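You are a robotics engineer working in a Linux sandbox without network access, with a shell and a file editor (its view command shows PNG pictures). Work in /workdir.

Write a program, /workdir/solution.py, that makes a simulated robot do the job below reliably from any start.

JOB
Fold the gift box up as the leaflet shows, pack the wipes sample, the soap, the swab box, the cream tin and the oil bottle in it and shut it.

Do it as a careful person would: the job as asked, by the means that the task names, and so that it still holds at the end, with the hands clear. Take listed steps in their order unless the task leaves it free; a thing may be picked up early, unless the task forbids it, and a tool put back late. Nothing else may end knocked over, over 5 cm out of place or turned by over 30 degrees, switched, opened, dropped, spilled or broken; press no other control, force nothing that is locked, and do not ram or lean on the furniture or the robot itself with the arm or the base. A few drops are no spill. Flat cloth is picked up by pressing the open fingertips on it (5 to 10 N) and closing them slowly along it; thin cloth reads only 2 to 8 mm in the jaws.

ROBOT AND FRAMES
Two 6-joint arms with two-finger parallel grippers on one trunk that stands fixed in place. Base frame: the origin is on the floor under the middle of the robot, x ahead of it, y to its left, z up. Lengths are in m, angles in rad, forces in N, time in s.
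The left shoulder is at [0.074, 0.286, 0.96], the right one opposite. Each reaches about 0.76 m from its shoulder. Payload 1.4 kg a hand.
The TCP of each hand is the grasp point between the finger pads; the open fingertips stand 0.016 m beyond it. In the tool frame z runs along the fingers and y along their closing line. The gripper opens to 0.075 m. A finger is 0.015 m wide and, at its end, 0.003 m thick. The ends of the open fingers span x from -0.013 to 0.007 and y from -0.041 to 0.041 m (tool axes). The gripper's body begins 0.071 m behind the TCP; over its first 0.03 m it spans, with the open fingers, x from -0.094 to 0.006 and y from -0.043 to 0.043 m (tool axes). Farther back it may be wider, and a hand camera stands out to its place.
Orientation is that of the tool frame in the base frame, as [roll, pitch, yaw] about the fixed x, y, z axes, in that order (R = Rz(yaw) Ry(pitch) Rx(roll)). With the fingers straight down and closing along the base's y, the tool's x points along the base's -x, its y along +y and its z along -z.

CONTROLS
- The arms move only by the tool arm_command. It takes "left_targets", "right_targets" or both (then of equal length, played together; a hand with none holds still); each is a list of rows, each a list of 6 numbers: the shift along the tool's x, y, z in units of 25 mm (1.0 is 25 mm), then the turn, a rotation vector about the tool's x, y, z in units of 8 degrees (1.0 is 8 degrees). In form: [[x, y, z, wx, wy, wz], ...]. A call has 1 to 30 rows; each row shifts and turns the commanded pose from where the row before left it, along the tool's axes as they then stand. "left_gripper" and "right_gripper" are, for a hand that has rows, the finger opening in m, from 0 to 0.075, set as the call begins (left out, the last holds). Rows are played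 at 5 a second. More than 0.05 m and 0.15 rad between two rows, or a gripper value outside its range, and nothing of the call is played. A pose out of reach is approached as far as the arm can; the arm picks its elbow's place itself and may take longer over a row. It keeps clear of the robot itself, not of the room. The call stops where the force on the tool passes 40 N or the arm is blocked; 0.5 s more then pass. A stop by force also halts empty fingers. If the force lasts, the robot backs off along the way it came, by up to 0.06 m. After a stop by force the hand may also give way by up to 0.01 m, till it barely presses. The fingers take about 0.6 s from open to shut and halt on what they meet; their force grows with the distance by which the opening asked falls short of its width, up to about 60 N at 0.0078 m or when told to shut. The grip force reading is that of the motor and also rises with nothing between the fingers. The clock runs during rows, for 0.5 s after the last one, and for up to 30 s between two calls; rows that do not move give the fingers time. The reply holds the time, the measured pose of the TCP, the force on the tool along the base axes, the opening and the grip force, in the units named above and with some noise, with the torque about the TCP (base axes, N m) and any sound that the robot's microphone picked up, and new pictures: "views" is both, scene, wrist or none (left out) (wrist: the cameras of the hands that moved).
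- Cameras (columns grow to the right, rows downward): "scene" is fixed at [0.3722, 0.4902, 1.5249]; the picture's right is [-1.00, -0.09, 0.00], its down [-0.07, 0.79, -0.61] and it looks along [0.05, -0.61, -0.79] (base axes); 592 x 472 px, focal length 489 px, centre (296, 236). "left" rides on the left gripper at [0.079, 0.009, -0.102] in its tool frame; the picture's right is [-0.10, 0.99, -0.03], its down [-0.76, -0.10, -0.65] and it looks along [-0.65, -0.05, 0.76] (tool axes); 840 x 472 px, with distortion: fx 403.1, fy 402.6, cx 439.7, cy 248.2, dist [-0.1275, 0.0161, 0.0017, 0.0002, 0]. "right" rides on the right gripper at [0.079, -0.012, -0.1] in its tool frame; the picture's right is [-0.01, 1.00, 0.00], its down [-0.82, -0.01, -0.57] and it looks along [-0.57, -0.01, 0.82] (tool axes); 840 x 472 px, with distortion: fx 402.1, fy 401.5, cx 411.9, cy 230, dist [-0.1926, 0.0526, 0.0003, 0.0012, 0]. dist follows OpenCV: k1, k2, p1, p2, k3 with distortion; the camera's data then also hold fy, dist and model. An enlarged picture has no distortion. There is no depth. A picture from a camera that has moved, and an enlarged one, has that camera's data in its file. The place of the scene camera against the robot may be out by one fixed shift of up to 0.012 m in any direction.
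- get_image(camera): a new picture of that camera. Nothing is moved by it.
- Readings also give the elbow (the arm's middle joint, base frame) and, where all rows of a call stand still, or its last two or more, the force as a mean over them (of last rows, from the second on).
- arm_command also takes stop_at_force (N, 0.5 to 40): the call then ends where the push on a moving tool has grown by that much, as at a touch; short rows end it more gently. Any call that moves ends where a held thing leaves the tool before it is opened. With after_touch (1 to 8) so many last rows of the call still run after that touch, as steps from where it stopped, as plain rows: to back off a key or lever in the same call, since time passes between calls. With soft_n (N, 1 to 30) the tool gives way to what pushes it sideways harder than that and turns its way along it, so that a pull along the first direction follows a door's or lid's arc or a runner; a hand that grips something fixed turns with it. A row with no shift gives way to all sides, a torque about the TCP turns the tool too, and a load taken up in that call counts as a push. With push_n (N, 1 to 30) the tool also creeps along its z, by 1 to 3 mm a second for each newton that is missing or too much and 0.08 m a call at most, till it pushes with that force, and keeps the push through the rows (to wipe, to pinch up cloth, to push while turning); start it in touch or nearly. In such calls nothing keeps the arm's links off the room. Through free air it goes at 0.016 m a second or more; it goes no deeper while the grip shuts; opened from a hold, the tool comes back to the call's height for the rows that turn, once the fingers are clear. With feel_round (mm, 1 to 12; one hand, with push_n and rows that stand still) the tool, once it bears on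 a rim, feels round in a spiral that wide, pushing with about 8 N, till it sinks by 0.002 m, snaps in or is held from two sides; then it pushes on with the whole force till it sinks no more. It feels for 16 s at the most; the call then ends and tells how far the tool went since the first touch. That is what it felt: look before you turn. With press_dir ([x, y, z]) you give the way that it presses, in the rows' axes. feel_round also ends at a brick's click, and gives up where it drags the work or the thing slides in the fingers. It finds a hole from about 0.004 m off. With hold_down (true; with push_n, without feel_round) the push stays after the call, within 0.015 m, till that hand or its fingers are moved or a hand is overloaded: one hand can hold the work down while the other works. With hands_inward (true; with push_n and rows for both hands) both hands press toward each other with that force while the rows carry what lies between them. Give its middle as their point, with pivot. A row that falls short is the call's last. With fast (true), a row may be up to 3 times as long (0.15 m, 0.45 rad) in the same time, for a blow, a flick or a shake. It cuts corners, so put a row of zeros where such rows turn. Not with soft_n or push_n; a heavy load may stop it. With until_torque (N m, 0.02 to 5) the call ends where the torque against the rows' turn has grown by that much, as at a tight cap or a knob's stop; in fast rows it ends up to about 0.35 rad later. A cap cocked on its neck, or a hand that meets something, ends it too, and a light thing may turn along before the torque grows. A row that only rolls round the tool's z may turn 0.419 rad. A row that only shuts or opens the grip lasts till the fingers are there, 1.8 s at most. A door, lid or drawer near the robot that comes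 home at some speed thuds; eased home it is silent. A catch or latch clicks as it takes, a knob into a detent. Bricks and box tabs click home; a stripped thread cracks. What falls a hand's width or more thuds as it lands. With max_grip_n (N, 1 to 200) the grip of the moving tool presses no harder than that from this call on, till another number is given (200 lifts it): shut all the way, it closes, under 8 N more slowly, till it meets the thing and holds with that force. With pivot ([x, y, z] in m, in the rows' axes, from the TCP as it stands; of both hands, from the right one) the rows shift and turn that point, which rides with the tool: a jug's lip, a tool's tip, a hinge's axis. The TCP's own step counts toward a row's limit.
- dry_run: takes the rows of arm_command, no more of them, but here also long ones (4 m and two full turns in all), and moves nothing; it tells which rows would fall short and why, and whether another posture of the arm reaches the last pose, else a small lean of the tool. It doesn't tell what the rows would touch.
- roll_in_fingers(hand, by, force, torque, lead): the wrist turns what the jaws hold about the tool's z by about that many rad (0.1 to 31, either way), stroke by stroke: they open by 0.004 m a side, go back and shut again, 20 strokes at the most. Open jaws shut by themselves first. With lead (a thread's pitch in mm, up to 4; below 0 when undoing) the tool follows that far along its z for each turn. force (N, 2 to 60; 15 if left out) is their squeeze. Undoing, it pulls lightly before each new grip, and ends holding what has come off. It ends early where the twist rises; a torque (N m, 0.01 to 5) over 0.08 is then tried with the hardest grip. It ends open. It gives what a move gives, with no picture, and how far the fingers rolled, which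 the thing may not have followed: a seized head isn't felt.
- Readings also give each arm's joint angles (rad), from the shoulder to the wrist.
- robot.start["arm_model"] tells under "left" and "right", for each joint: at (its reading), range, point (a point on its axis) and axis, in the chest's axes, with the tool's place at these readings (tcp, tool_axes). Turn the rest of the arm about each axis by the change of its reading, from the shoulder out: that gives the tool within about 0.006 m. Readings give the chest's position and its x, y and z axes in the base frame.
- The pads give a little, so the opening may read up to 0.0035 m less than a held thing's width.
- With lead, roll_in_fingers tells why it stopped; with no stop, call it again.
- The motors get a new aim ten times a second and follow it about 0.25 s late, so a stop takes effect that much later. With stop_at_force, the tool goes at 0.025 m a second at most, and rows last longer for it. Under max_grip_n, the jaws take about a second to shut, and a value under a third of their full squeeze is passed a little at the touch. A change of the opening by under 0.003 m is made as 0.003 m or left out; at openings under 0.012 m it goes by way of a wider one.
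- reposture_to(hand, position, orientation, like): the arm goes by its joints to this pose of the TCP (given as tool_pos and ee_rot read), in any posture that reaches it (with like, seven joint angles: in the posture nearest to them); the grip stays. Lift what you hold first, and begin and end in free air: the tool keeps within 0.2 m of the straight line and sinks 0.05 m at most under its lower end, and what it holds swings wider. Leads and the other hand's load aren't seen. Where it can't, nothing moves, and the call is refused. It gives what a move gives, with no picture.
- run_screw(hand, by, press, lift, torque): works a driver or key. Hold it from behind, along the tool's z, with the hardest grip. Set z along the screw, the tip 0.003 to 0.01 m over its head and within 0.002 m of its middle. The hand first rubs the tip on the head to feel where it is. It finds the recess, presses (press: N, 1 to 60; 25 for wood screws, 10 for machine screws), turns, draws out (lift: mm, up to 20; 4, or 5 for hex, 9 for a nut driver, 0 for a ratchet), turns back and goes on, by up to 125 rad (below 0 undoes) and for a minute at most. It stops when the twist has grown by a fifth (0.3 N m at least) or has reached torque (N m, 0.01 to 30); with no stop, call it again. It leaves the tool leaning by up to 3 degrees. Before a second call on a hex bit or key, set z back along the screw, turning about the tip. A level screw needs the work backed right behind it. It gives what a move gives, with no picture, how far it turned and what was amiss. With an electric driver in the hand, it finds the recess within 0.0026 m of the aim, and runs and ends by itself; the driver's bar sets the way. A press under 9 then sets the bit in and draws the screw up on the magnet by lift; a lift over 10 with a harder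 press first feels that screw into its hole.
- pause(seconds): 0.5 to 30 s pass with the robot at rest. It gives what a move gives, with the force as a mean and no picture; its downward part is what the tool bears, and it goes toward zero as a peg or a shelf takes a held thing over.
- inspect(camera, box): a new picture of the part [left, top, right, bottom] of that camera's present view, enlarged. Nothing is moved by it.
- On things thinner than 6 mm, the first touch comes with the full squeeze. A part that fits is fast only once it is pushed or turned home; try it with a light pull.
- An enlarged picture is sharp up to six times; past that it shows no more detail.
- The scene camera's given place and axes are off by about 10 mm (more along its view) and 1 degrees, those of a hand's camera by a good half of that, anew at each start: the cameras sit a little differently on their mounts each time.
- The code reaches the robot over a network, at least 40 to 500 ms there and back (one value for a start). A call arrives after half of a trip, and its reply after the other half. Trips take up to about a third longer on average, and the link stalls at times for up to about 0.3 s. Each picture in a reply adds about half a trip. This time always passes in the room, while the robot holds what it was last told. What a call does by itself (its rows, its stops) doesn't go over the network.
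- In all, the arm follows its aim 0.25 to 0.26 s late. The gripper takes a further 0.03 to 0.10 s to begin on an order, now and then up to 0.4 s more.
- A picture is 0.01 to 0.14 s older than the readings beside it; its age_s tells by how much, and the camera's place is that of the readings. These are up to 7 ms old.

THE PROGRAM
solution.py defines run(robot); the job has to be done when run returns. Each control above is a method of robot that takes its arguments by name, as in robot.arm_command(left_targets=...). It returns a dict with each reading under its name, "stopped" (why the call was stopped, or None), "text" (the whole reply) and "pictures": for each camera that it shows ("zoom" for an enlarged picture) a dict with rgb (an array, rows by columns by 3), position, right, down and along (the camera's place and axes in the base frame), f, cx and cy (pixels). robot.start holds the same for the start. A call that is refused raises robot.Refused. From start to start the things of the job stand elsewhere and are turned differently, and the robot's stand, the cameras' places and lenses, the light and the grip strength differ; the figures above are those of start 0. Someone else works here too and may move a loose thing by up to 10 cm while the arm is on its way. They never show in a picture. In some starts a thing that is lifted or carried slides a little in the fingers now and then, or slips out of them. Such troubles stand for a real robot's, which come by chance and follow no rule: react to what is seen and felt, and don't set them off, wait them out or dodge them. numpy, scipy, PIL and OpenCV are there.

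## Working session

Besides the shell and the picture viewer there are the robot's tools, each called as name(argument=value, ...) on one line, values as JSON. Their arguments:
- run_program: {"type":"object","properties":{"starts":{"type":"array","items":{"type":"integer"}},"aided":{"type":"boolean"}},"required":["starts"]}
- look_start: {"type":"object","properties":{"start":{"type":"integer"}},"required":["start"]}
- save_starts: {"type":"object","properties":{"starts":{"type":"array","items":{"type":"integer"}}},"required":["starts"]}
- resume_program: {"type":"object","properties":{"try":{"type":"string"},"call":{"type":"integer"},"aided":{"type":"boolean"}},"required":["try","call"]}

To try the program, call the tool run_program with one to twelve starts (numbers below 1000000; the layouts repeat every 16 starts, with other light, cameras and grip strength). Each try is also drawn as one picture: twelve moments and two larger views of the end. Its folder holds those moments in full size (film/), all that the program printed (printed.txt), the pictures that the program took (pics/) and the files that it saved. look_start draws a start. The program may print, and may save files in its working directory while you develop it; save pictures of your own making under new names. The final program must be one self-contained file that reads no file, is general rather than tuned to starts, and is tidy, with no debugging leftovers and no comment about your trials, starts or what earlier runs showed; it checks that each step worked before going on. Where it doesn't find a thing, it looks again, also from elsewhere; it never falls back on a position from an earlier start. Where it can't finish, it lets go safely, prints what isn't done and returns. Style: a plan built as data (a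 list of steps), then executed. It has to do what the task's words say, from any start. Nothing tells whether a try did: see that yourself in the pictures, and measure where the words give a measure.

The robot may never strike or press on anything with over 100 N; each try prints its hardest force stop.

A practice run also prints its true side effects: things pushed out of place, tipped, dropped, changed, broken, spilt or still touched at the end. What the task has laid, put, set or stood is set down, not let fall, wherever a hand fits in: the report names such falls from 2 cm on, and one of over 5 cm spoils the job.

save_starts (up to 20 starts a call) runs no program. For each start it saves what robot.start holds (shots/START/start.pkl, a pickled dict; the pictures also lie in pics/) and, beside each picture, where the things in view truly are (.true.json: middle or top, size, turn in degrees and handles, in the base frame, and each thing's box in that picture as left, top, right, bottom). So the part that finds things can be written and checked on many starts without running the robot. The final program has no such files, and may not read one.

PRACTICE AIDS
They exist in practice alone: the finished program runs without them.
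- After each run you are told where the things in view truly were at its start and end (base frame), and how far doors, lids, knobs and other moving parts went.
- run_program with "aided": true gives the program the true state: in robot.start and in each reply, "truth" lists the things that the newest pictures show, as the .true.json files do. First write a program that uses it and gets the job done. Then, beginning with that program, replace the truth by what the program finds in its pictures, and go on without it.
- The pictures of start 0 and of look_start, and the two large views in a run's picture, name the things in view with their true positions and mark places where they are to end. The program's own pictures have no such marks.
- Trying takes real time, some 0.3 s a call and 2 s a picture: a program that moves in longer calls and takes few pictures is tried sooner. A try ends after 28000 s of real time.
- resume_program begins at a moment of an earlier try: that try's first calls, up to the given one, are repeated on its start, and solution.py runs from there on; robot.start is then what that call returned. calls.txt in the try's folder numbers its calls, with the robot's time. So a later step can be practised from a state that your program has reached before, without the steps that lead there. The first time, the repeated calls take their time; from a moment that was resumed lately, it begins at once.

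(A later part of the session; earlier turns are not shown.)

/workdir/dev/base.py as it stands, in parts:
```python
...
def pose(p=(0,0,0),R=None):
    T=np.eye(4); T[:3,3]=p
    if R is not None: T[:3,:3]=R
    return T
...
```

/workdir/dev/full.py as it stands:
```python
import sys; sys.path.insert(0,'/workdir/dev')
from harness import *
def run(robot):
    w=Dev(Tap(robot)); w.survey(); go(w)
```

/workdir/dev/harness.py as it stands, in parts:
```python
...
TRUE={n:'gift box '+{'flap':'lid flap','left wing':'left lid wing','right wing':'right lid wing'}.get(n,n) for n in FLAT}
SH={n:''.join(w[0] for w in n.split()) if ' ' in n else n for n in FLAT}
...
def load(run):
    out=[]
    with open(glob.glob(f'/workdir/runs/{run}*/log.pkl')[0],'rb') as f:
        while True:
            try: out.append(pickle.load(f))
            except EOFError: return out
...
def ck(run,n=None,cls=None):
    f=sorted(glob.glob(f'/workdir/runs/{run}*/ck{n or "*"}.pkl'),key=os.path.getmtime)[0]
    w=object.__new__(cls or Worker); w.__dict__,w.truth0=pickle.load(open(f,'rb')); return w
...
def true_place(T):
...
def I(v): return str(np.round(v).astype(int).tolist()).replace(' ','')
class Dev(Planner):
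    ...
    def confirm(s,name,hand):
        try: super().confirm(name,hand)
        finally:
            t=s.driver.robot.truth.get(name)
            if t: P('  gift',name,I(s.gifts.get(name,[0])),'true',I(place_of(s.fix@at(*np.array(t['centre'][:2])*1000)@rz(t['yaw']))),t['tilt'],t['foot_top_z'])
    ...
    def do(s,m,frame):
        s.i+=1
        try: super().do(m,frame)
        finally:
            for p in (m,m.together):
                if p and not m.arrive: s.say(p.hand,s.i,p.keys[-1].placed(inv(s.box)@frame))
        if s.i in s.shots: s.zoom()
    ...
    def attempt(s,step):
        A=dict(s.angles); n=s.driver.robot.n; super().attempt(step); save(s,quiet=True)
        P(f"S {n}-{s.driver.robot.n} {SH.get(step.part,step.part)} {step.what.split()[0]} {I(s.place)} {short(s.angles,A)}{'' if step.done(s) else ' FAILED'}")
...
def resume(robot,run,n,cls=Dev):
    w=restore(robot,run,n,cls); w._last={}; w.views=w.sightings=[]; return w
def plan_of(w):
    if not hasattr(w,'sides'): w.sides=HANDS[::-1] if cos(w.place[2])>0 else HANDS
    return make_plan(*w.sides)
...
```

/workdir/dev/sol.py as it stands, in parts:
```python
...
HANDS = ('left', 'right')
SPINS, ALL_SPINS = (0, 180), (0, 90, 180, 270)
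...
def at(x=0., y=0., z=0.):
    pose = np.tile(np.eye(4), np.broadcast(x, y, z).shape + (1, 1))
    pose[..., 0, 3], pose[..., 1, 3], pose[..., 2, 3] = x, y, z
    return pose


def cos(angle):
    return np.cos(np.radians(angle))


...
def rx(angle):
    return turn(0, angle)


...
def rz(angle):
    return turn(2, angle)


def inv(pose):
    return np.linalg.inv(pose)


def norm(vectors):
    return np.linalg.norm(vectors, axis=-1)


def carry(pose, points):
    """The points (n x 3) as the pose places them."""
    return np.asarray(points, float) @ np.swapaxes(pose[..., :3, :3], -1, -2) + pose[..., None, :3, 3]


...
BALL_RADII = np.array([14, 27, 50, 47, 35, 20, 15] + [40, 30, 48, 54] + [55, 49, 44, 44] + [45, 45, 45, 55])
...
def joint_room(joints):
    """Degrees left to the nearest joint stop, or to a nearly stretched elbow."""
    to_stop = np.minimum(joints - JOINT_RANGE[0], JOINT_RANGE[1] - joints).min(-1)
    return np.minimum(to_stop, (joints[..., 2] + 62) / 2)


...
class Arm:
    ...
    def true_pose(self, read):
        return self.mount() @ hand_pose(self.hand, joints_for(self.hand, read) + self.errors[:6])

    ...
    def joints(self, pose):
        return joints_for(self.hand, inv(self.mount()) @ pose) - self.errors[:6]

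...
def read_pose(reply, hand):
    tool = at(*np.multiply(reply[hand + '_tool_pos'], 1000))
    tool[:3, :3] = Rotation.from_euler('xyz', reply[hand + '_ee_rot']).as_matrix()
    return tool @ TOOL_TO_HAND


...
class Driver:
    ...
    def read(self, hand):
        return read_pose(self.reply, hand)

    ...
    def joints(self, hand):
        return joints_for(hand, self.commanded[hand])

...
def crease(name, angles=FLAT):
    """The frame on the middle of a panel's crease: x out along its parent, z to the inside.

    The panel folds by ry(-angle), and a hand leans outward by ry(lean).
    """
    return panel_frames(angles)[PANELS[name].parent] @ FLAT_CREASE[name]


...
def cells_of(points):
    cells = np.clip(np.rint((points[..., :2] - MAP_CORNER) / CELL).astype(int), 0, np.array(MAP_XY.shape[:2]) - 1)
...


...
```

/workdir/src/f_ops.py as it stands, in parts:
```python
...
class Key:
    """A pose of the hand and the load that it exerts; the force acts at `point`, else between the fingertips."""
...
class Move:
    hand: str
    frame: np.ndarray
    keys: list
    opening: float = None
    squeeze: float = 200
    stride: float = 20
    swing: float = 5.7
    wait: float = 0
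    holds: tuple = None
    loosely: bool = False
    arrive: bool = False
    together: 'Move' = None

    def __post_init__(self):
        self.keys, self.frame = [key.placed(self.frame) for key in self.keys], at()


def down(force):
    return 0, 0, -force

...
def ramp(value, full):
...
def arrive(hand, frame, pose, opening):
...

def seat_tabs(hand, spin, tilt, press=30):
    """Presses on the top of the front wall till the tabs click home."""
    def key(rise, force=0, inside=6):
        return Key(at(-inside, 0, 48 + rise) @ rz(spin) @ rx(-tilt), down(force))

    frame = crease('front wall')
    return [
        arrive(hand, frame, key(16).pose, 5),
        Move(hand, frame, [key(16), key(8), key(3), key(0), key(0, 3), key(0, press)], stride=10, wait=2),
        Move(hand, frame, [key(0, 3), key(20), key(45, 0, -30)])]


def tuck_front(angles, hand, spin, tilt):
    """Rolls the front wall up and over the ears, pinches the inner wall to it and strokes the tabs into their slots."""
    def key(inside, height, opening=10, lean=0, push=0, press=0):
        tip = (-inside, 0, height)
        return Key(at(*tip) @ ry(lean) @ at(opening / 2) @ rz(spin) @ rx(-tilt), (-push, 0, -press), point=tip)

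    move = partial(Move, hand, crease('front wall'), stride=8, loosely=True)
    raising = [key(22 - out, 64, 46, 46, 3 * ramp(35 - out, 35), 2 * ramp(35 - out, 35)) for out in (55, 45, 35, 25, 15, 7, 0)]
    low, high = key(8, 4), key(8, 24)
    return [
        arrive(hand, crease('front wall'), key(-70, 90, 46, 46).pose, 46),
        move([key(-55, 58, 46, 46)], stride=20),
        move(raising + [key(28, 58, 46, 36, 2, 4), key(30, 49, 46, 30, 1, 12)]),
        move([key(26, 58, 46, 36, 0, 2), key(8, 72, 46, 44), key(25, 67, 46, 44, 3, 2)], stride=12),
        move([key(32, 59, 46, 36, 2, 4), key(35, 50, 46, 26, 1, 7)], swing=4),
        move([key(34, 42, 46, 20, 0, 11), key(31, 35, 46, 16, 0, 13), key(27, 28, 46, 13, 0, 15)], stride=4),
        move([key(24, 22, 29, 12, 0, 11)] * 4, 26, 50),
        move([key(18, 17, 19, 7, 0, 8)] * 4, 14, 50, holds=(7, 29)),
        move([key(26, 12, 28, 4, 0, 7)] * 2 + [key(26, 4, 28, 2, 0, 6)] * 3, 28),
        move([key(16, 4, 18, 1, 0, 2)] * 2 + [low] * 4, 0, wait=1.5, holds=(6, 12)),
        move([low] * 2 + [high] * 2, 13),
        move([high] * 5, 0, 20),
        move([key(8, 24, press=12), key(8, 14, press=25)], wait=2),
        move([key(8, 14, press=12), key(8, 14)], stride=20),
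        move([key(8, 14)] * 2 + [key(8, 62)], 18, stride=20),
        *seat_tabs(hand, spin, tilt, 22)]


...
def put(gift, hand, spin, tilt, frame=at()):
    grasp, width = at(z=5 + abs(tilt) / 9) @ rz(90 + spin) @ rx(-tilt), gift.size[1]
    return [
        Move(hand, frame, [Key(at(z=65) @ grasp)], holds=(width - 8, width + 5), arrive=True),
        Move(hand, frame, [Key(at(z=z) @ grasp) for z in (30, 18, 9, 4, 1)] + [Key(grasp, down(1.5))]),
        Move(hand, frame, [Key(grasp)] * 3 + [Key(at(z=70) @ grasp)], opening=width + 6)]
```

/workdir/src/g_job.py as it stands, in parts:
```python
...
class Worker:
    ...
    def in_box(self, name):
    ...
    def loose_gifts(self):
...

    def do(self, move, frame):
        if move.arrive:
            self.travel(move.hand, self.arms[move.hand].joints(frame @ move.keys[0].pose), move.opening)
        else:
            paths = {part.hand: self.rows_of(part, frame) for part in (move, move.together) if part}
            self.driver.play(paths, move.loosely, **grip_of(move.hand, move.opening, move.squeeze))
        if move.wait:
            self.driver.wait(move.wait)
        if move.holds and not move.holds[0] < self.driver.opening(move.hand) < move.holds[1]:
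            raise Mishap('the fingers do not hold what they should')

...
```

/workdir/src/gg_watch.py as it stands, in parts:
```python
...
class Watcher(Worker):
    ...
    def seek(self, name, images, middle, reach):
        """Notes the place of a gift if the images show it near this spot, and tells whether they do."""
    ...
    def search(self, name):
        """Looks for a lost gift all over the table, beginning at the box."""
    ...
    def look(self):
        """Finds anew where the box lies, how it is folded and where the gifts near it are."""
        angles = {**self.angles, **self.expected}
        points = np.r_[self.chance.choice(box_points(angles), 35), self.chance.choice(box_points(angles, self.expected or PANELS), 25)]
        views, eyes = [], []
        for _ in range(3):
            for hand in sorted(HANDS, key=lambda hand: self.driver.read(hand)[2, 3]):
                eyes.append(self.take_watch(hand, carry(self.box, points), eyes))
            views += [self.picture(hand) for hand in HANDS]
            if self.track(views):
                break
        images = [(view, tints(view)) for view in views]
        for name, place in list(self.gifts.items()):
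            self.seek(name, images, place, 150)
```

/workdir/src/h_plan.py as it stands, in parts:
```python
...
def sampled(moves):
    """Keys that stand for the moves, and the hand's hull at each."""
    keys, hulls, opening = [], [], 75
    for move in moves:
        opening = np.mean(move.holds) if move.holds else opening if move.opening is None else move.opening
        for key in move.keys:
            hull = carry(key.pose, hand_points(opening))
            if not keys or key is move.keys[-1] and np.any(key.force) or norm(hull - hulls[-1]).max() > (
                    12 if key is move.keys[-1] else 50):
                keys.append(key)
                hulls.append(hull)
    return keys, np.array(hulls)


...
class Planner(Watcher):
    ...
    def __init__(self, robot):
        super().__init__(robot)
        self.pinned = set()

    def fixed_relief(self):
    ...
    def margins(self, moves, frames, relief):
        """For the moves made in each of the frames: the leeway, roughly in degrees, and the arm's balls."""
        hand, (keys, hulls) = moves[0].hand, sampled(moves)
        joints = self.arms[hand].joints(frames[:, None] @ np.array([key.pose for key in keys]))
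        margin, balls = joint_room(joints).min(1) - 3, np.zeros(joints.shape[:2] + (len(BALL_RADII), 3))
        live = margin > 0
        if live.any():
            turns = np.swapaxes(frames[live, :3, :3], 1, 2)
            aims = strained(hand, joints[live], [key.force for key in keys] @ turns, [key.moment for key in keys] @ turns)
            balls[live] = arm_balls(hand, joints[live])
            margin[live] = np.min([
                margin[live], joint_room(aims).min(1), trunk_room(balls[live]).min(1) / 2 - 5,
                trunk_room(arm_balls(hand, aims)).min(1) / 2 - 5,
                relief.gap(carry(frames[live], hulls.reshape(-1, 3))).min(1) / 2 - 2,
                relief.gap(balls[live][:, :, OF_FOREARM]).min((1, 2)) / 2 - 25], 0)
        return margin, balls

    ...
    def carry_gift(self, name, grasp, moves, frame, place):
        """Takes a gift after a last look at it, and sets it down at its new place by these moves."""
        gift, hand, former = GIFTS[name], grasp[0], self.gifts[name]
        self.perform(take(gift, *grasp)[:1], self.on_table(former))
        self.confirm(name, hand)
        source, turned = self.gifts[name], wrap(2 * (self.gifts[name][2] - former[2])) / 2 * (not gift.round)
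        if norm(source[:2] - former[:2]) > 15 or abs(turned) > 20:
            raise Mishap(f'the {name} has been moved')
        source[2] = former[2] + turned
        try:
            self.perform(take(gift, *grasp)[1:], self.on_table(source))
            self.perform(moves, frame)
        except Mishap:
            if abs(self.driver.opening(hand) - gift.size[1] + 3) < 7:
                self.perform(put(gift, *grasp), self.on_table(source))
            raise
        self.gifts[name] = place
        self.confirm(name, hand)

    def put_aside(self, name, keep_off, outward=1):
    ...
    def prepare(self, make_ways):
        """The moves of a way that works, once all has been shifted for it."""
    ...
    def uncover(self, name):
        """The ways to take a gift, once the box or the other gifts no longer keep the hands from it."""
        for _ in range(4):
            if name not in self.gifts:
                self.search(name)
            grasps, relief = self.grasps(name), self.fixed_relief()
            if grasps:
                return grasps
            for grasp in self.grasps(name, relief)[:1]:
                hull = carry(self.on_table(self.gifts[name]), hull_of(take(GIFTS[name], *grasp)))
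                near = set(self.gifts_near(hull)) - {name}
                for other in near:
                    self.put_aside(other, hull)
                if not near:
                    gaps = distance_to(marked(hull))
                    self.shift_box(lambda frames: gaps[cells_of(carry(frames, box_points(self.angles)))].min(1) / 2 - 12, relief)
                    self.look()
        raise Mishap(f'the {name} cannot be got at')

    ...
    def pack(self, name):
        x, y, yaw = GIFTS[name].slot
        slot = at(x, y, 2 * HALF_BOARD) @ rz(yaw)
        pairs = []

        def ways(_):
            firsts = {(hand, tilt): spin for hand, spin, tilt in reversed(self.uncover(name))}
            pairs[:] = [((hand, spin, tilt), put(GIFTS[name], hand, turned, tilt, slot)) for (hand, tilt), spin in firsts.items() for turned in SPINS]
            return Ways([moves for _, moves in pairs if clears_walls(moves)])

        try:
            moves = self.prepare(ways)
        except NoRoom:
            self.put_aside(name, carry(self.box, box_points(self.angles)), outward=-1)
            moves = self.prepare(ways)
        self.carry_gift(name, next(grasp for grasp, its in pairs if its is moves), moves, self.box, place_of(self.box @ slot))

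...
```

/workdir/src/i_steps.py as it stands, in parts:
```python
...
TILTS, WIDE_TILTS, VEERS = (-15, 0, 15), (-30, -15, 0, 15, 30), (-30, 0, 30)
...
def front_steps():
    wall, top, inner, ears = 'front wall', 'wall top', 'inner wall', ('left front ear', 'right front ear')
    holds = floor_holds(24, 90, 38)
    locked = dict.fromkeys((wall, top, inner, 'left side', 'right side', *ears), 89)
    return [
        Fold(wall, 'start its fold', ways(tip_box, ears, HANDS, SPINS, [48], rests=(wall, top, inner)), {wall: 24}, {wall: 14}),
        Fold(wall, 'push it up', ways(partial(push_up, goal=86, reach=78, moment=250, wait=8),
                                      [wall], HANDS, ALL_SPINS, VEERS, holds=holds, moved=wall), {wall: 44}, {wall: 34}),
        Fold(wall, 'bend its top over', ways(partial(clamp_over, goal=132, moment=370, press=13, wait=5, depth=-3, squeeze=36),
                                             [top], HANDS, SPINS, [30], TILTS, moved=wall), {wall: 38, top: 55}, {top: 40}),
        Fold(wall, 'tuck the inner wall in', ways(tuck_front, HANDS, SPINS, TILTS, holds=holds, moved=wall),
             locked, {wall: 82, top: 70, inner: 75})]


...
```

```bash
cd /workdir; cat dev/calls.py; sed -n '/^S 381-397/,/^S 397-448/p' runs/069_start11/out.txt | tail -n +8; python dev/calls.py 069_start0 431 446; python dev/calls.py 069_start11 426 441
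```

```text
import sys; sys.path.insert(0,'/workdir/dev')
from harness import *
run,a,b=sys.argv[1],int(sys.argv[2]),int(sys.argv[3]); w=ck(run,None,Aided); T=dict(w.truth0)
for e in load(run):
    for t in e['r'].get('truth') or []: T[t['name']]=dict(t,_n=e['n'])
    if a<=e['n']<=b and e['name']=='arm_command':
        h='left' if 'left_targets' in e['kw'] else 'right'; r=e['r']; B=at(z=w.table)@w.fix@true_place(T); H=inv(B)@w.arms[h].true_pose(read_pose(r,h)); o=r[h+'_opening']*500
        print(e['n'],h[0],len(e['kw'][h+'_targets']),'tips',*np.round(carry(H,[[-o,0,0],[o,0,0]])).astype(int),'F',np.round(-B[:3,:3].T@r[h+'_ft_force']).astype(int),f"g{r[h+'_grip_force']:.0f}",tr(T))
  way right [0,-150,75] z [-3,-7,7] y [-10,2,-2] q [32,28,39,-19,25,53]
  417 2 l d[-3,1,-2] 1deg F[0,-1,-18] o0.0 g44
  418 3 r d[0,-1,0] 0deg F[0,1,0] o46.1 g0
  419 4 r d[0,-5,-9] 1deg F[1,1,-12] o46.4 g2 fw=84 wt=96 iw=7 ls=92 lfe=105 rfe=105
  420 5 r d[0,-1,-2] 1deg F[0,3,-1] o46.1 g0 fw=79 wt=68 iw=3 ls=79 lfe=92 rfe=93
  421 6 r d[0,0,-6] 0deg F[2,2,-5] o46.2 g1 fw=87 wt=89 iw=6 ls=89 lfe=106 rfe=107
  422 7 r d[-1,5,8] 2deg F[2,4,-19] o46.2 g1 wt=92 iw=10 ls=92
  423 8 r d[0,5,13] 3deg F[2,5,-16] o36.4 g39 wt=86 iw=22 lfe=104 rfe=104
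  425 9 r d[1,-3,1] 0deg F[-1,-1,-9] o14.1 g6 fw=89 wt=75 iw=95 ls=89 lfe=90 rfe=90
  426 10 r d[-3,-7,-2] 1deg F[2,3,-7] o27.9 g0 wt=79 iw=88
  428 11 r d[-1,2,-1] 1deg F[-1,-2,1] o8.3 g57 wt=71 iw=110
  429 12 r d[-2,1,-8] 1deg F[0,0,0] o13.4 g0 iw=108
  430 13 r d[-2,1,-7] 1deg F[-1,-1,0] o8.8 g22 iw=110
  heard click, click
  432 14 r d[-4,-5,-8] 1deg F[2,0,-27] o9.0 g23 wt=80 iw=100
  433 15 r d[-1,2,2] 0deg F[-1,-4,-1] o9.0 g23
  434 16 r d[-2,-2,-7] 1deg F[0,0,1] o18.0 g0
  438 18 r d[-3,-4,-6] 1deg F[0,1,-24] o4.9 g56 wt=86 iw=94
  439 19 r d[-1,6,5] 2deg F[1,2,0] o6.0 g0 wt=83 iw=96 rs=89 [370,157,733,-7,0]
  440 20 l d[0,1,-8] 2deg F[0,1,1] o0.0 g44
S 397-448 fw tuck [375,160,-6] fw=89 wt=83 iw=96 ls=89 rs=89Traceback (most recent call last):
  File "/workdir/dev/calls.py", line 3, in <module>
    run,a,b=sys.argv[1],int(sys.argv[2]),int(sys.argv[3]); w=ck(run,None,Aided); T=dict(w.truth0)
                                                                         ^^^^^
NameError: name 'Aided' is not defined
Traceback (most recent call last):
  File "/workdir/dev/calls.py", line 3, in <module>
    run,a,b=sys.argv[1],int(sys.argv[2]),int(sys.argv[3]); w=ck(run,None,Aided); T=dict(w.truth0)
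                                                                         ^^^^^
NameError: name 'Aided' is not defined
```

```bash
cd /workdir; cat > dev/calls.py <<'P'
import sys; sys.path.insert(0,'/workdir/dev')
from harness import *
run,a,b=sys.argv[1],int(sys.argv[2]),int(sys.argv[3]); w=ck(run,None,Dev); T=dict(w.truth0); names=sys.argv[4].split(',')
for e in load(run):
    for t in e['r'].get('truth') or []: T[t['name']]=dict(t,_n=e['n'])
    if a<=e['n']<=b and e['name']=='arm_command':
        h='left' if 'left_targets' in e['kw'] else 'right'; r=e['r']; B=at(z=w.table)@w.fix@true_place(T); H=inv(B)@w.arms[h].true_pose(read_pose(r,h)); o=r[h+'_opening']*500
        print(e['n'],h[0],*map(I,carry(H,[[-o,0,0],[o,0,0]])),'F'+I(-B[:3,:3].T@r[h+'_ft_force']),f"g{r[h+'_grip_force']:.0f}",*[f"{SH[k]}={T[v]['now']}"+'?'*(T[v]['_n']<e['n']) for k,v in TRUE.items() if SH[k] in names],T['gift box']['tilt'])
P
python dev/calls.py 069_start0 429 446 fw,wt,iw,ls,rs,lfe,rfe; python dev/calls.py 069_start11 422 441 fw,wt,iw,ls,rs,lfe,rfe
```

```text
429 r [1,-80,25] [1,-35,37] F[0,3,-19] g2 fw=86.0 wt=93.3 iw=9.7 ls=91.8 lfe=104.2 rs=78.6? rfe=105.0 0
430 r [1,-69,29] [1,-37,36] F[-1,5,-17] g42 fw=85.9 wt=87.3 iw=21.1 ls=91.8 lfe=102.7 rs=78.6? rfe=103.1 0
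431 r [0,-65,32] [0,-46,34] F[-2,4,-15] g33 fw=91.0 wt=47.8 iw=87.4 ls=92.0 lfe=99.7 rs=78.6? rfe=99.9 0
432 r [2,-72,1] [2,-44,1] F[0,0,-4] g1 fw=88.4 wt=86.2 iw=76.1 ls=88.8 lfe=89.5 rs=78.6? rfe=89.5 0
433 r [1,-65,3] [1,-57,3] F[2,-2,2] g60 fw=90.0 wt=68.9 iw=111.2 ls=88.3 lfe=89.6 rs=78.6? rfe=89.6 0
435 r [1,-69,20] [1,-56,20] F[0,-1,1] g1 fw=89.8 wt=69.7 iw=108.4 ls=88.3 lfe=89.6 rs=78.6? rfe=89.6 0
436 r [1,-65,22] [1,-57,22] F[0,0,0] g33 fw=90.0 wt=70.0 iw=110.1 ls=88.3 lfe=89.6 rs=78.6? rfe=89.6 0
437 r [3,-70,12] [3,-61,11] F[0,-2,-26] g34 fw=89.9 wt=70.9 iw=109.2 ls=88.3 lfe=89.6 rs=78.6? rfe=89.6 0
439 r [1,-65,21] [1,-57,21] F[1,2,0] g33 fw=89.8 wt=72.9 iw=107.3 ls=88.4 lfe=89.6 rs=78.6? rfe=89.6 0
440 r [2,-73,61] [2,-55,61] F[-1,0,0] g0 fw=89.7 wt=69.8 iw=108.2 ls=88.3 lfe=89.6 rs=78.6? rfe=89.6 0
441 r [1,-63,67] [1,-57,67] F[0,1,0] g0 fw=89.7 wt=69.8 iw=108.1 ls=88.3 lfe=89.6 rs=78.6? rfe=89.6 0
442 r [3,-68,43] [3,-63,43] F[0,-1,-23] g0 fw=89.7 wt=70.1 iw=107.7 ls=88.3 lfe=89.6 rs=78.6? rfe=89.6 0
444 r [0,-100,93] [0,-95,93] F[0,-2,0] g0 fw=89.6 wt=70.0 iw=107.6 ls=88.3 lfe=89.6 rs=78.6? rfe=89.6 0
445 l [-29,57,59] [-29,57,59] F[0,0,1] g45 fw=54.2 wt=52.1 iw=61.4 ls=84.0 lfe=87.0 rs=78.6? rfe=86.9 0
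446 l [-42,7,154] [-113,-16,146] F[0,-1,0] g0 fw=54.2 wt=52.1 iw=61.4 ls=84.0 lfe=87.0 rs=84.0 rfe=86.9 0
422 r [-1,-76,27] [-1,-32,39] F[2,4,-19] g1 fw=87.4 wt=91.8 iw=10.5 ls=91.8 lfe=105.5 rs=79.1? rfe=106.1 0
423 r [0,-67,29] [0,-32,38] F[2,5,-16] g39 fw=87.4 wt=86.0 iw=21.6 ls=91.8 lfe=103.9 rs=79.1? rfe=104.3 0
424 r [0,-64,22] [0,-51,23] F[0,0,0] g4 fw=88.9 wt=74.9 iw=95.3 ls=89.0 lfe=89.5 rs=79.1? rfe=89.5 0
425 l [-3,26,1] [-3,26,1] F[1,0,-20] g44 fw=88.9 wt=74.9 iw=95.3 ls=89.0 lfe=89.5 rs=79.1? rfe=89.5 0
426 r [-3,-74,2] [-3,-46,3] F[1,1,-7] g0 fw=88.6 wt=79.1 iw=87.6 ls=88.6 lfe=89.5 rs=79.1? rfe=89.5 0
427 r [-2,-65,4] [-2,-56,5] F[-2,-3,1] g57 fw=89.9 wt=70.6 iw=109.6 ls=88.3 lfe=89.6 rs=79.1? rfe=89.6 0
429 r [-2,-68,18] [-2,-54,18] F[0,0,0] g0 fw=89.7 wt=69.7 iw=108.4 ls=88.3 lfe=89.6 rs=79.1? rfe=89.6 0
430 r [-2,-65,19] [-2,-56,19] F[-1,-1,0] g22 fw=90.0 wt=69.8 iw=110.2 ls=88.3 lfe=89.6 rs=79.1? rfe=89.6 0
431 r [-6,-73,7] [-6,-64,6] F[2,1,-28] g23 fw=89.6 wt=80.4 iw=100.0 ls=88.7 lfe=89.6 rs=79.1? rfe=89.6 0
433 r [-2,-65,18] [-2,-56,18] F[-1,-4,-1] g23 fw=89.6 wt=80.4 iw=100.0 ls=88.7 lfe=89.6 rs=79.1? rfe=89.6 0
434 r [-3,-73,57] [-3,-55,57] F[0,0,1] g0 fw=89.4 wt=79.9 iw=99.1 ls=88.7 lfe=89.6 rs=79.1? rfe=89.6 0
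435 r [-1,-63,66] [-1,-57,66] F[1,1,1] g0 fw=89.4 wt=79.9 iw=99.1 ls=88.7 lfe=89.6 rs=79.1? rfe=89.6 0
437 r [-4,-66,44] [-4,-61,43] F[0,1,-24] g56 fw=89.5 wt=85.5 iw=93.6 ls=88.9 lfe=89.6 rs=79.1? rfe=89.6 0
439 r [3,-83,99] [2,-77,99] F[1,2,0] g0 fw=89.4 wt=83.2 iw=95.8 ls=88.9 lfe=89.6? rs=88.9 rfe=89.6 0
440 l [-1,77,54] [-1,77,54] F[0,1,1] g44 fw=89.4 wt=83.2 iw=95.8 ls=88.9? lfe=89.6 rs=88.9? rfe=89.6 0
441 l [-120,18,177] [-118,82,140] F[0,-1,-1] g0 fw=89.4 wt=83.2 iw=95.8 ls=88.9 lfe=89.6 rs=88.9 rfe=89.6 0
```

```bash
cd /workdir; sed -n '/^S survey/,/^S 59-73/p' runs/069_start8/out.txt; sed -n '/^S 584-614/,$p' runs/069_start11/out.txt | grep -E '^[STM]|gift'; sed -n '/^S 726-791/,$p' runs/069_start11/out.txt
```

```text
S survey [495,189,108] 731.1 20 5
ck 59  t 128.2
M slide left [495,189,108] -> [375,249,108] 2s
  way left [0,150,3] z [0,0,10] y [10,0,0] q [-33,38,20,34,0,39]
  62 1 l d[-1,-2,2] 0deg F[0,0,0] o74.9 g0
  63 2 l d[-8,-2,-5] 3deg F[-1,1,-1] o74.9 g0 bw=-2 [375,253,751,119,12]
T   trouble: a move ended early (left hand out of reach, approached as far as the arm can)
S 59-73 ls bend [386,251,119]  FAILED
S 584-614 bw push [308,115,-31] bw=47
M slide right [308,115,-31] -> [328,115,-31] 5s
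  gift wipes sample [369,-157,-153] true [381,-154,-146] 0 [0.731, 0.753]
T   trouble: the wipes sample has been moved
S 614-639 wipes sample pack [324,119,-31]  FAILED
  gift wipes sample [374,-155,-138] true [381,-154,-146] 0 [0.731, 0.753]
  gift wipes sample [260,165,-135] true [263,159,-128] 0 [0.734, 0.756]
S 639-656 wipes sample pack [324,119,-31] 
  gift soap [548,-195,-117] true [551,-192,62] 0 [0.731, 0.751]
  gift soap [291,108,-33] true [303,100,149] 0 [0.734, 0.754]
S 656-672 soap pack [322,114,-32] 
  gift swab box [266,-135,-177] true [280,-135,-177] 0 [0.731, 0.749]
  gift swab box [324,145,-33] true [321,145,-32] 0 [0.734, 0.752]
S 672-689 swab box pack [322,114,-32] 
  gift cream tin [505,-84,0] true [510,-83,158] 0 [0.731, 0.749]
  gift cream tin [400,99,0] true [400,94,-145] 0 [0.734, 0.752]
S 689-706 cream tin pack [322,114,-32] 
  gift oil bottle [397,597,24] true [389,592,23] 0 [0.731, 0.749]
  gift oil bottle [0] true [358,60,-32] 0 [0.734, 0.752]
T   trouble: the oil bottle is not where it should be
S 706-726 oil bottle pack [321,112,-32]  FAILED
M slide left [321,112,-32] -> [381,212,-22] 5s
M slide left [377,210,-22] -> [377,330,-12] 5s
M slide left [376,325,-13] -> [336,45,-13] 4s
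M slide right [339,46,-13] -> [339,166,-3] 5s
T   trouble: the oil bottle cannot be got at
S 726-791 oil bottle pack [343,164,-4] 
S 791-814 lid shut [341,159,-3] bw=88 lid=96 flap=84 lbe=90 rbe=90
S end [] clock 1952.0 real 1935 cpu 198 MB 315
S 726-791 oil bottle pack [343,164,-4] 
  way left [0,258,80] z [-3,7,7] y [-10,-2,-2] q [40,46,0,67,-43,47]
  796 2 r d[0,-5,-4] 1deg F[0,2,-15] o0.0 g41
  799 3 l d[-4,1,-1] 0deg F[0,-2,-2] o74.6 g0 bw=91 lid=61
  800 4 r d[1,1,-2] 0deg F[-1,-1,1] o0.0 g41
  801 5 r d[-2,-2,2] 0deg F[-1,2,0] o0.0 g42
  802 6 l d[-5,-5,1] 1deg F[0,-7,-2] o75.0 g2 flap=121 [337,158,733,-4,0]
  802 6 r d[-2,3,4] 1deg F[0,7,0] o0.0 g42
  803 7 l d[-5,-5,5] 2deg F[2,-7,-7] o74.6 g0 bw=89 lid=78 flap=118
  803 7 r d[-2,2,12] 0deg F[1,8,3] o0.0 g42
  804 8 l d[-5,-2,0] 1deg F[0,1,-2] o75.0 g1 bw=86 lid=86 flap=91 lbe=89 rbe=89
  804 8 r d[1,1,-2] 0deg F[-1,-1,-1] o0.0 g42
  806 9 l d[-7,-1,-6] 1deg F[-1,0,-13] o75.0 g2 lid=96 flap=84
  807 10 l d[-3,-1,-1] 1deg F[1,0,1] o74.6 g0
S 791-814 lid shut [341,159,-3] bw=88 lid=96 flap=84 lbe=90 rbe=90
S end [] clock 1952.0 real 1935 cpu 198 MB 315
```

```bash
cd /workdir; python - <<'P'
s=open('src/f_ops.py').read()
a=s.index('def seat_tabs'); b=s.index('def tuck_front')
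s=s[:a]+'''def seat_tabs(hand, spin, tilt):
    """Presses on the inner edge of the front wall's top, and harder if the tabs have not clicked home."""
    def key(rise, force=0, along=0):
        return Key(at(-7.5, along, 48 + rise) @ rx(-tilt) @ rz(spin), (-.12 * force, 0, -force))

    move = partial(Move, hand, crease('front wall'), stride=10)
    return [
        arrive(hand, crease('front wall'), key(25).pose, 0),
        move([key(10), key(4), key(0), key(0, 3), key(0, 26)], wait=6),
        *(move([key(0, 3, last), key(12, 0, last), key(12, 0, along), key(4, 0, along), key(0, 3, along), key(0, 31, along)],
               wait=4, till_click=True) for last, along in ((0, 20), (20, -20))),
        move([key(0, 3), key(20), key(50)], stride=16)]


'''+s[b:]
s=s.replace("def tuck_front(angles, hand, spin, tilt):","def tuck_front(angles, hand, spin, tilt, last_spin):")
s=s.replace("*seat_tabs(hand, spin, tilt, 22)]","*seat_tabs(hand, last_spin, tilt * cos(spin))]")
s=s.replace("    arrive: bool = False\n","    arrive: bool = False\n    till_click: bool = False\n")
s=s.replace('''    raising = [key(22 - out, 64, 46, 46, 3 * ramp(35 - out, 35), 2 * ramp(35 - out, 35)) for out in (55, 45, 35, 25, 15, 7, 0)]
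    low, high = key(8, 4), key(8, 24)
    return [
        arrive(hand, crease('front wall'), key(-70, 90, 46, 46).pose, 46),
        move([key(-55, 58, 46, 46)], stride=20),
        move(raising + [key(28, 58, 46, 36, 2, 4), key(30, 49, 46, 30, 1, 12)]),
        move([key(26, 58, 46, 36, 0, 2), key(8, 72, 46, 44), key(25, 67, 46, 44, 3, 2)], stride=12),
        move([key(32, 59, 46, 36, 2, 4), key(35, 50, 46, 26, 1, 7)], swing=4),
''','''    raising = [key(22 - out, 64, 46, 46, 3 * ramp(35 - out, 35), 2 * ramp(35 - out, 35)) for out in (55, 45, 35, 25, 15, 7, 0)]
    over_the_ears = [
        move(raising + [key(28, 58, 46, 36, 2, 4), key(30, 49, 46, 30, 1, 12)]),
        move([key(26, 58, 46, 36, 0, 2), key(8, 72, 46, 44), key(25, 67, 46, 44, 3, 2)], stride=12),
        move([key(32, 59, 46, 36, 2, 4), key(35, 50, 46, 26, 1, 7)], swing=4)]
    if angles['inner wall'] > 25:
        raising = [key(31 - out, 64 - out / 4, 46, 46, 5 * ramp(35 - out, 30)) for out in (55, 45, 35, 25, 15, 7, 0)]
        over_the_ears = [move(raising + [key(36, 57, 46, 36, 5, 2), key(40, 48, 46, 26, 5, 6)], swing=4)]
    low, high = key(8, 4), key(8, 24)
    return [
        arrive(hand, crease('front wall'), key(-70, 90, 46, 46).pose, 46),
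        move([key(-55, 58, 46, 46)], stride=20),
        *over_the_ears,
''')
s=s.replace("+ [Key(grasp, down(1.5))]),","+ [Key(grasp, down(1.5))], holds=(width - 8, width + 5)),")
open('src/f_ops.py','w').write(s)
s=open('src/i_steps.py').read()
s=s.replace("ways(tuck_front, HANDS, SPINS, TILTS,","ways(tuck_front, HANDS, SPINS, TILTS, (90, 270),")
open('src/i_steps.py','w').write(s)
s=open('src/g_job.py').read()
s=s.replace('''    def do(self, move, frame):
''','''    def do(self, move, frame):
        if move.till_click and self.driver.clicks > 1:
            return
''')
open('src/g_job.py','w').write(s)
s=open('src/h_plan.py').read()
s=s.replace('''        margin, balls = joint_room(joints).min(1) - 3, np.zeros(joints.shape[:2] + (len(BALL_RADII), 3))
''','''        pressed = np.reshape([key.pose[:3, 3] for key in keys if key.force[2] < -5], (-1, 3))
        footing = self.support[cells_of(carry(frames, pressed))].min(1, initial=999)
        margin, balls = np.minimum(joint_room(joints).min(1), footing / 3) - 3, np.zeros(joints.shape[:2] + (len(BALL_RADII), 3))
''')
s=s.replace('''        self.gifts[name] = place
        self.confirm(name, hand)
''','''        self.gifts[name] = place
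''')
s=s.replace('''            if name not in self.gifts:
                self.search(name)
            grasps,''','''            grasps,''')
s=s.replace('''        try:
            moves = self.prepare(ways)''','''        if name not in self.gifts:
            self.search(name)
        if self.in_box(name):
            return
        try:
            moves = self.prepare(ways)''')
s=s.replace("        self.pinned = set()\n        try:","        self.pinned, self.driver.clicks = set(), 0\n        try:")
s=s.replace("for move in moves:\n        opening","for move in filter(lambda move: not move.till_click, moves):\n        opening")
open('src/h_plan.py','w').write(s)
s=open('src/gg_watch.py').read()
s=s.replace('''        for name, place in list(self.gifts.items()):
            self.seek(name, images, place, 150)
''','''        for name in self.loose_gifts():
            former = self.gifts[name]
            if self.seek(name, images, former, 150) and norm((self.gifts[name] - former)[:2]) < 15:
                self.gifts[name] = former
''')
open('src/gg_watch.py','w').write(s)
P
dev/build; cat > solution.py <<'P'
import sys; sys.path.insert(0,'/workdir/dev')
from harness import *
def run(robot):
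    w=resume(robot,'069_start0',452); w.attempt(plan_of(w)[15])
P
```

```text
(no output)
```

resume_program(try="069_start0", call=452, aided=true)

```text
start 0: the program ran to its end; ended at 1193 s after 44 calls; force stops 0; side effects: none; picture: runs/070_start0/film.png
truly, at the start (base frame, m): gift box middle [0.414, 0.071, 0.737], turned -87.0 degrees; wipes sample middle [0.337, -0.27, 0.747], turned 70.0 degrees; gift box inside top [0.416, 0.071, 0.739], turned -87.0 degrees; soap middle [0.511, -0.357, 0.746], turned 128.0 degrees; swab box middle [0.572, -0.136, 0.745], turned 70.0 degrees; cream tin middle [0.36, -0.189, 0.745], turned 3.0 degrees; oil bottle middle [0.437, -0.3, 0.745], turned 75.0 degrees; gift box inner wall middle [0.276, 0.064, 0.737], turned to 0.0 degrees (shut 90.0, open 0.0); gift box wall top middle [0.301, 0.065, 0.737], turned to 0.0 degrees (shut 90.0, open 0.0); gift box front wall middle [0.327, 0.067, 0.737], turned to -0.1 degrees (shut 90.0, open 0.0); gift box right front ear middle [0.332, -0.077, 0.737], turned to -0.0 degrees (shut 90.0, open 0.0); gift box left front ear middle [0.318, 0.21, 0.737], turned to -0.0 degrees (shut 90.0, open 0.0); gift box right side middle [0.421, -0.073, 0.737], turned to -0.0 degrees (shut 90.0, open 0.0); gift box left side middle [0.407, 0.215, 0.737], turned to -0.0 degrees (shut 90.0, open 0.0); gift box back wall middle [0.501, 0.075, 0.737], turned to -0.0 degrees (shut 90.0, open 0.0); gift box right back ear middle [0.507, -0.069, 0.737], turned to 0.0 degrees (shut 90.0, open 0.0)
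truly, at the end (base frame, m): gift box middle [0.437, 0.072, 0.737], turned -28.0 degrees; wipes sample middle [0.337, -0.27, 0.747], turned 70.0 degrees; gift box inside top [0.437, 0.073, 0.739], turned -28.0 degrees; soap middle [0.511, -0.357, 0.746], turned 128.0 degrees; swab box middle [0.572, -0.136, 0.745], turned 70.0 degrees; cream tin middle [0.36, -0.189, 0.745], turned 3.0 degrees; oil bottle middle [0.437, -0.3, 0.745], turned 75.0 degrees; gift box wall top middle [0.408, 0.018, 0.782], turned to 90.0 degrees (shut 90.0, open 0.0); gift box front wall middle [0.407, 0.015, 0.76], turned to 89.3 degrees (shut 90.0, open 0.0); gift box inner wall middle [0.41, 0.021, 0.76], turned to 89.1 degrees (shut 90.0, open 0.0); gift box right front ear middle [0.491, -0.025, 0.76], turned to 89.6 degrees (shut 90.0, open 0.0); gift box right back ear middle [0.549, 0.079, 0.76], turned to 94.0 degrees (shut 90.0, open 0.0); gift box right side middle [0.544, 0.015, 0.76], turned to 89.2 degrees (shut 90.0, open 0.0); gift box left side middle [0.329, 0.129, 0.76], turned to 89.2 degrees (shut 90.0, open 0.0); gift box lid middle [0.515, 0.221, 0.737], turned to -0.1 degrees (shut 90.0, open 0.0); gift box right lid wing middle [0.635, 0.161, 0.737], turned to 0.6 degrees (shut 90.0, open 0.0)
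truly, parts that move: gift box inner wall turns from 90 (shut) to 0 (open) degrees: 0 at the start, -1.5 to 111.5 on the way, 89.1 at the end; gift box wall top turns from 90 (shut) to 0 (open) degrees: 0 at the start, -0.9 to 95.3 on the way, 90 at the end; gift box front wall turns from 90 (shut) to 0 (open) degrees: -0.1 at the start, -0.1 to 93.1 on the way, 89.3 at the end; gift box right front ear turns from 90 (shut) to 0 (open) degrees: -0 at the start, -0.9 to 155.3 on the way, 89.6 at the end; gift box left front ear turns from 90 (shut) to 0 (open) degrees: -0 at the start, -0.7 to 154.5 on the way, 89.6 at the end; gift box right side turns from 90 (shut) to 0 (open) degrees: -0 at the start, -0.1 to 132 on the way, 89.2 at the end; gift box left side turns from 90 (shut) to 0 (open) degrees: -0 at the start, -0.1 to 132.6 on the way, 89.2 at the end; gift box back wall turns from 90 (shut) to 0 (open) degrees: -0 at the start, -4 to 0.5 on the way, 0 at the end
```

```bash
cd /workdir; cat runs/070*/out.txt
```

```text
M slide right [442,88,-48] -> [442,68,-28] 5s
  way right [-125,0,28] z [0,-3,9] y [0,-9,-3] q [59,69,-48,49,-2,18]
  456 1 r d[-1,-3,3] 0deg F[-1,5,0] o30.0 g0
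  457 2 r d[0,-3,1] 0deg F[0,0,0] o8.9 g0
  458 3 r d[-1,0,1] 1deg F[1,-3,-1] o2.4 g26 ls=89 lfe=89 [439,78,737,-28,0]
  459 4 r d[0,-1,-2] 0deg F[0,-3,0] o30.5 g0 ls=83
  way right [0,-150,75] z [-3,-7,7] y [-10,2,-2] q [26,16,59,-33,15,68]
  470 2 l d[-5,3,-3] 2deg F[2,-2,-20] o0.0 g46
  471 3 r d[-2,-4,2] 0deg F[0,1,-2] o46.1 g0
  472 4 r d[-2,-1,-1] 0deg F[-1,1,-3] o46.3 g1 fw=86 wt=44 iw=56 lfe=103 rfe=101
  473 5 r d[-3,-13,-21] 2deg F[0,-3,-9] o45.8 g0 fw=88 wt=70 iw=95 ls=89 lfe=90 rfe=90
  474 6 r d[-4,-15,-19] 3deg F[0,-1,-6] o26.2 g1 wt=72 iw=99 [437,74,737,-28,0]
  475 7 r d[-4,-10,-16] 2deg F[0,0,-3] o14.9 g5 iw=100 [436,72,737,-28,0]
  476 8 r d[-5,-17,-2] 3deg F[1,3,-7] o27.8 g0 iw=98
  478 9 r d[-4,-5,-1] 1deg F[-1,2,4] o8.4 g60 fw=90 wt=69 iw=112
  479 10 r d[-3,-4,-12] 1deg F[0,0,0] o12.5 g0 wt=70 iw=105
  480 11 r d[-3,-5,-12] 1deg F[-1,0,0] o8.9 g18 iw=110
  heard click, click
  482 12 r d[-3,-12,-17] 2deg F[0,-2,-21] o9.1 g18 wt=80 iw=101
  483 13 r d[-1,-6,-9] 1deg F[0,-3,-1] o9.1 g18
  484 14 r d[-2,-4,-3] 1deg F[-1,-1,1] o18.0 g0
  487 16 r d[-3,-1,-7] 0deg F[1,1,-26] o0.0 g46 wt=90 iw=89
  487 17 r d[-23,-1,-7] 0deg F[1,1,-26] o0.0 g46
  487 18 r d[17,-1,-7] 0deg F[1,1,-26] o0.0 g46
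  488 19 r d[1,-3,-4] 1deg F[1,0,0] o0.0 g46
  489 20 l d[1,1,-2] 1deg F[-2,-1,0] o0.0 g46
S 452-496 fw tuck [441,65,-29] fw=89 wt=90 iw=89 ls=89 lfe=90 rs=89 rfe=90
```

```bash
cd /workdir; cp dev/full.py solution.py
free -m; df -h /workdir | tail -1
```

```text
               total        used        free      shared  buff/cache   available
Mem:            3984         345        3663          13         199        3638
Swap:              0           0           0
/dev/vda        252G  5.5G   76G   7% /
```

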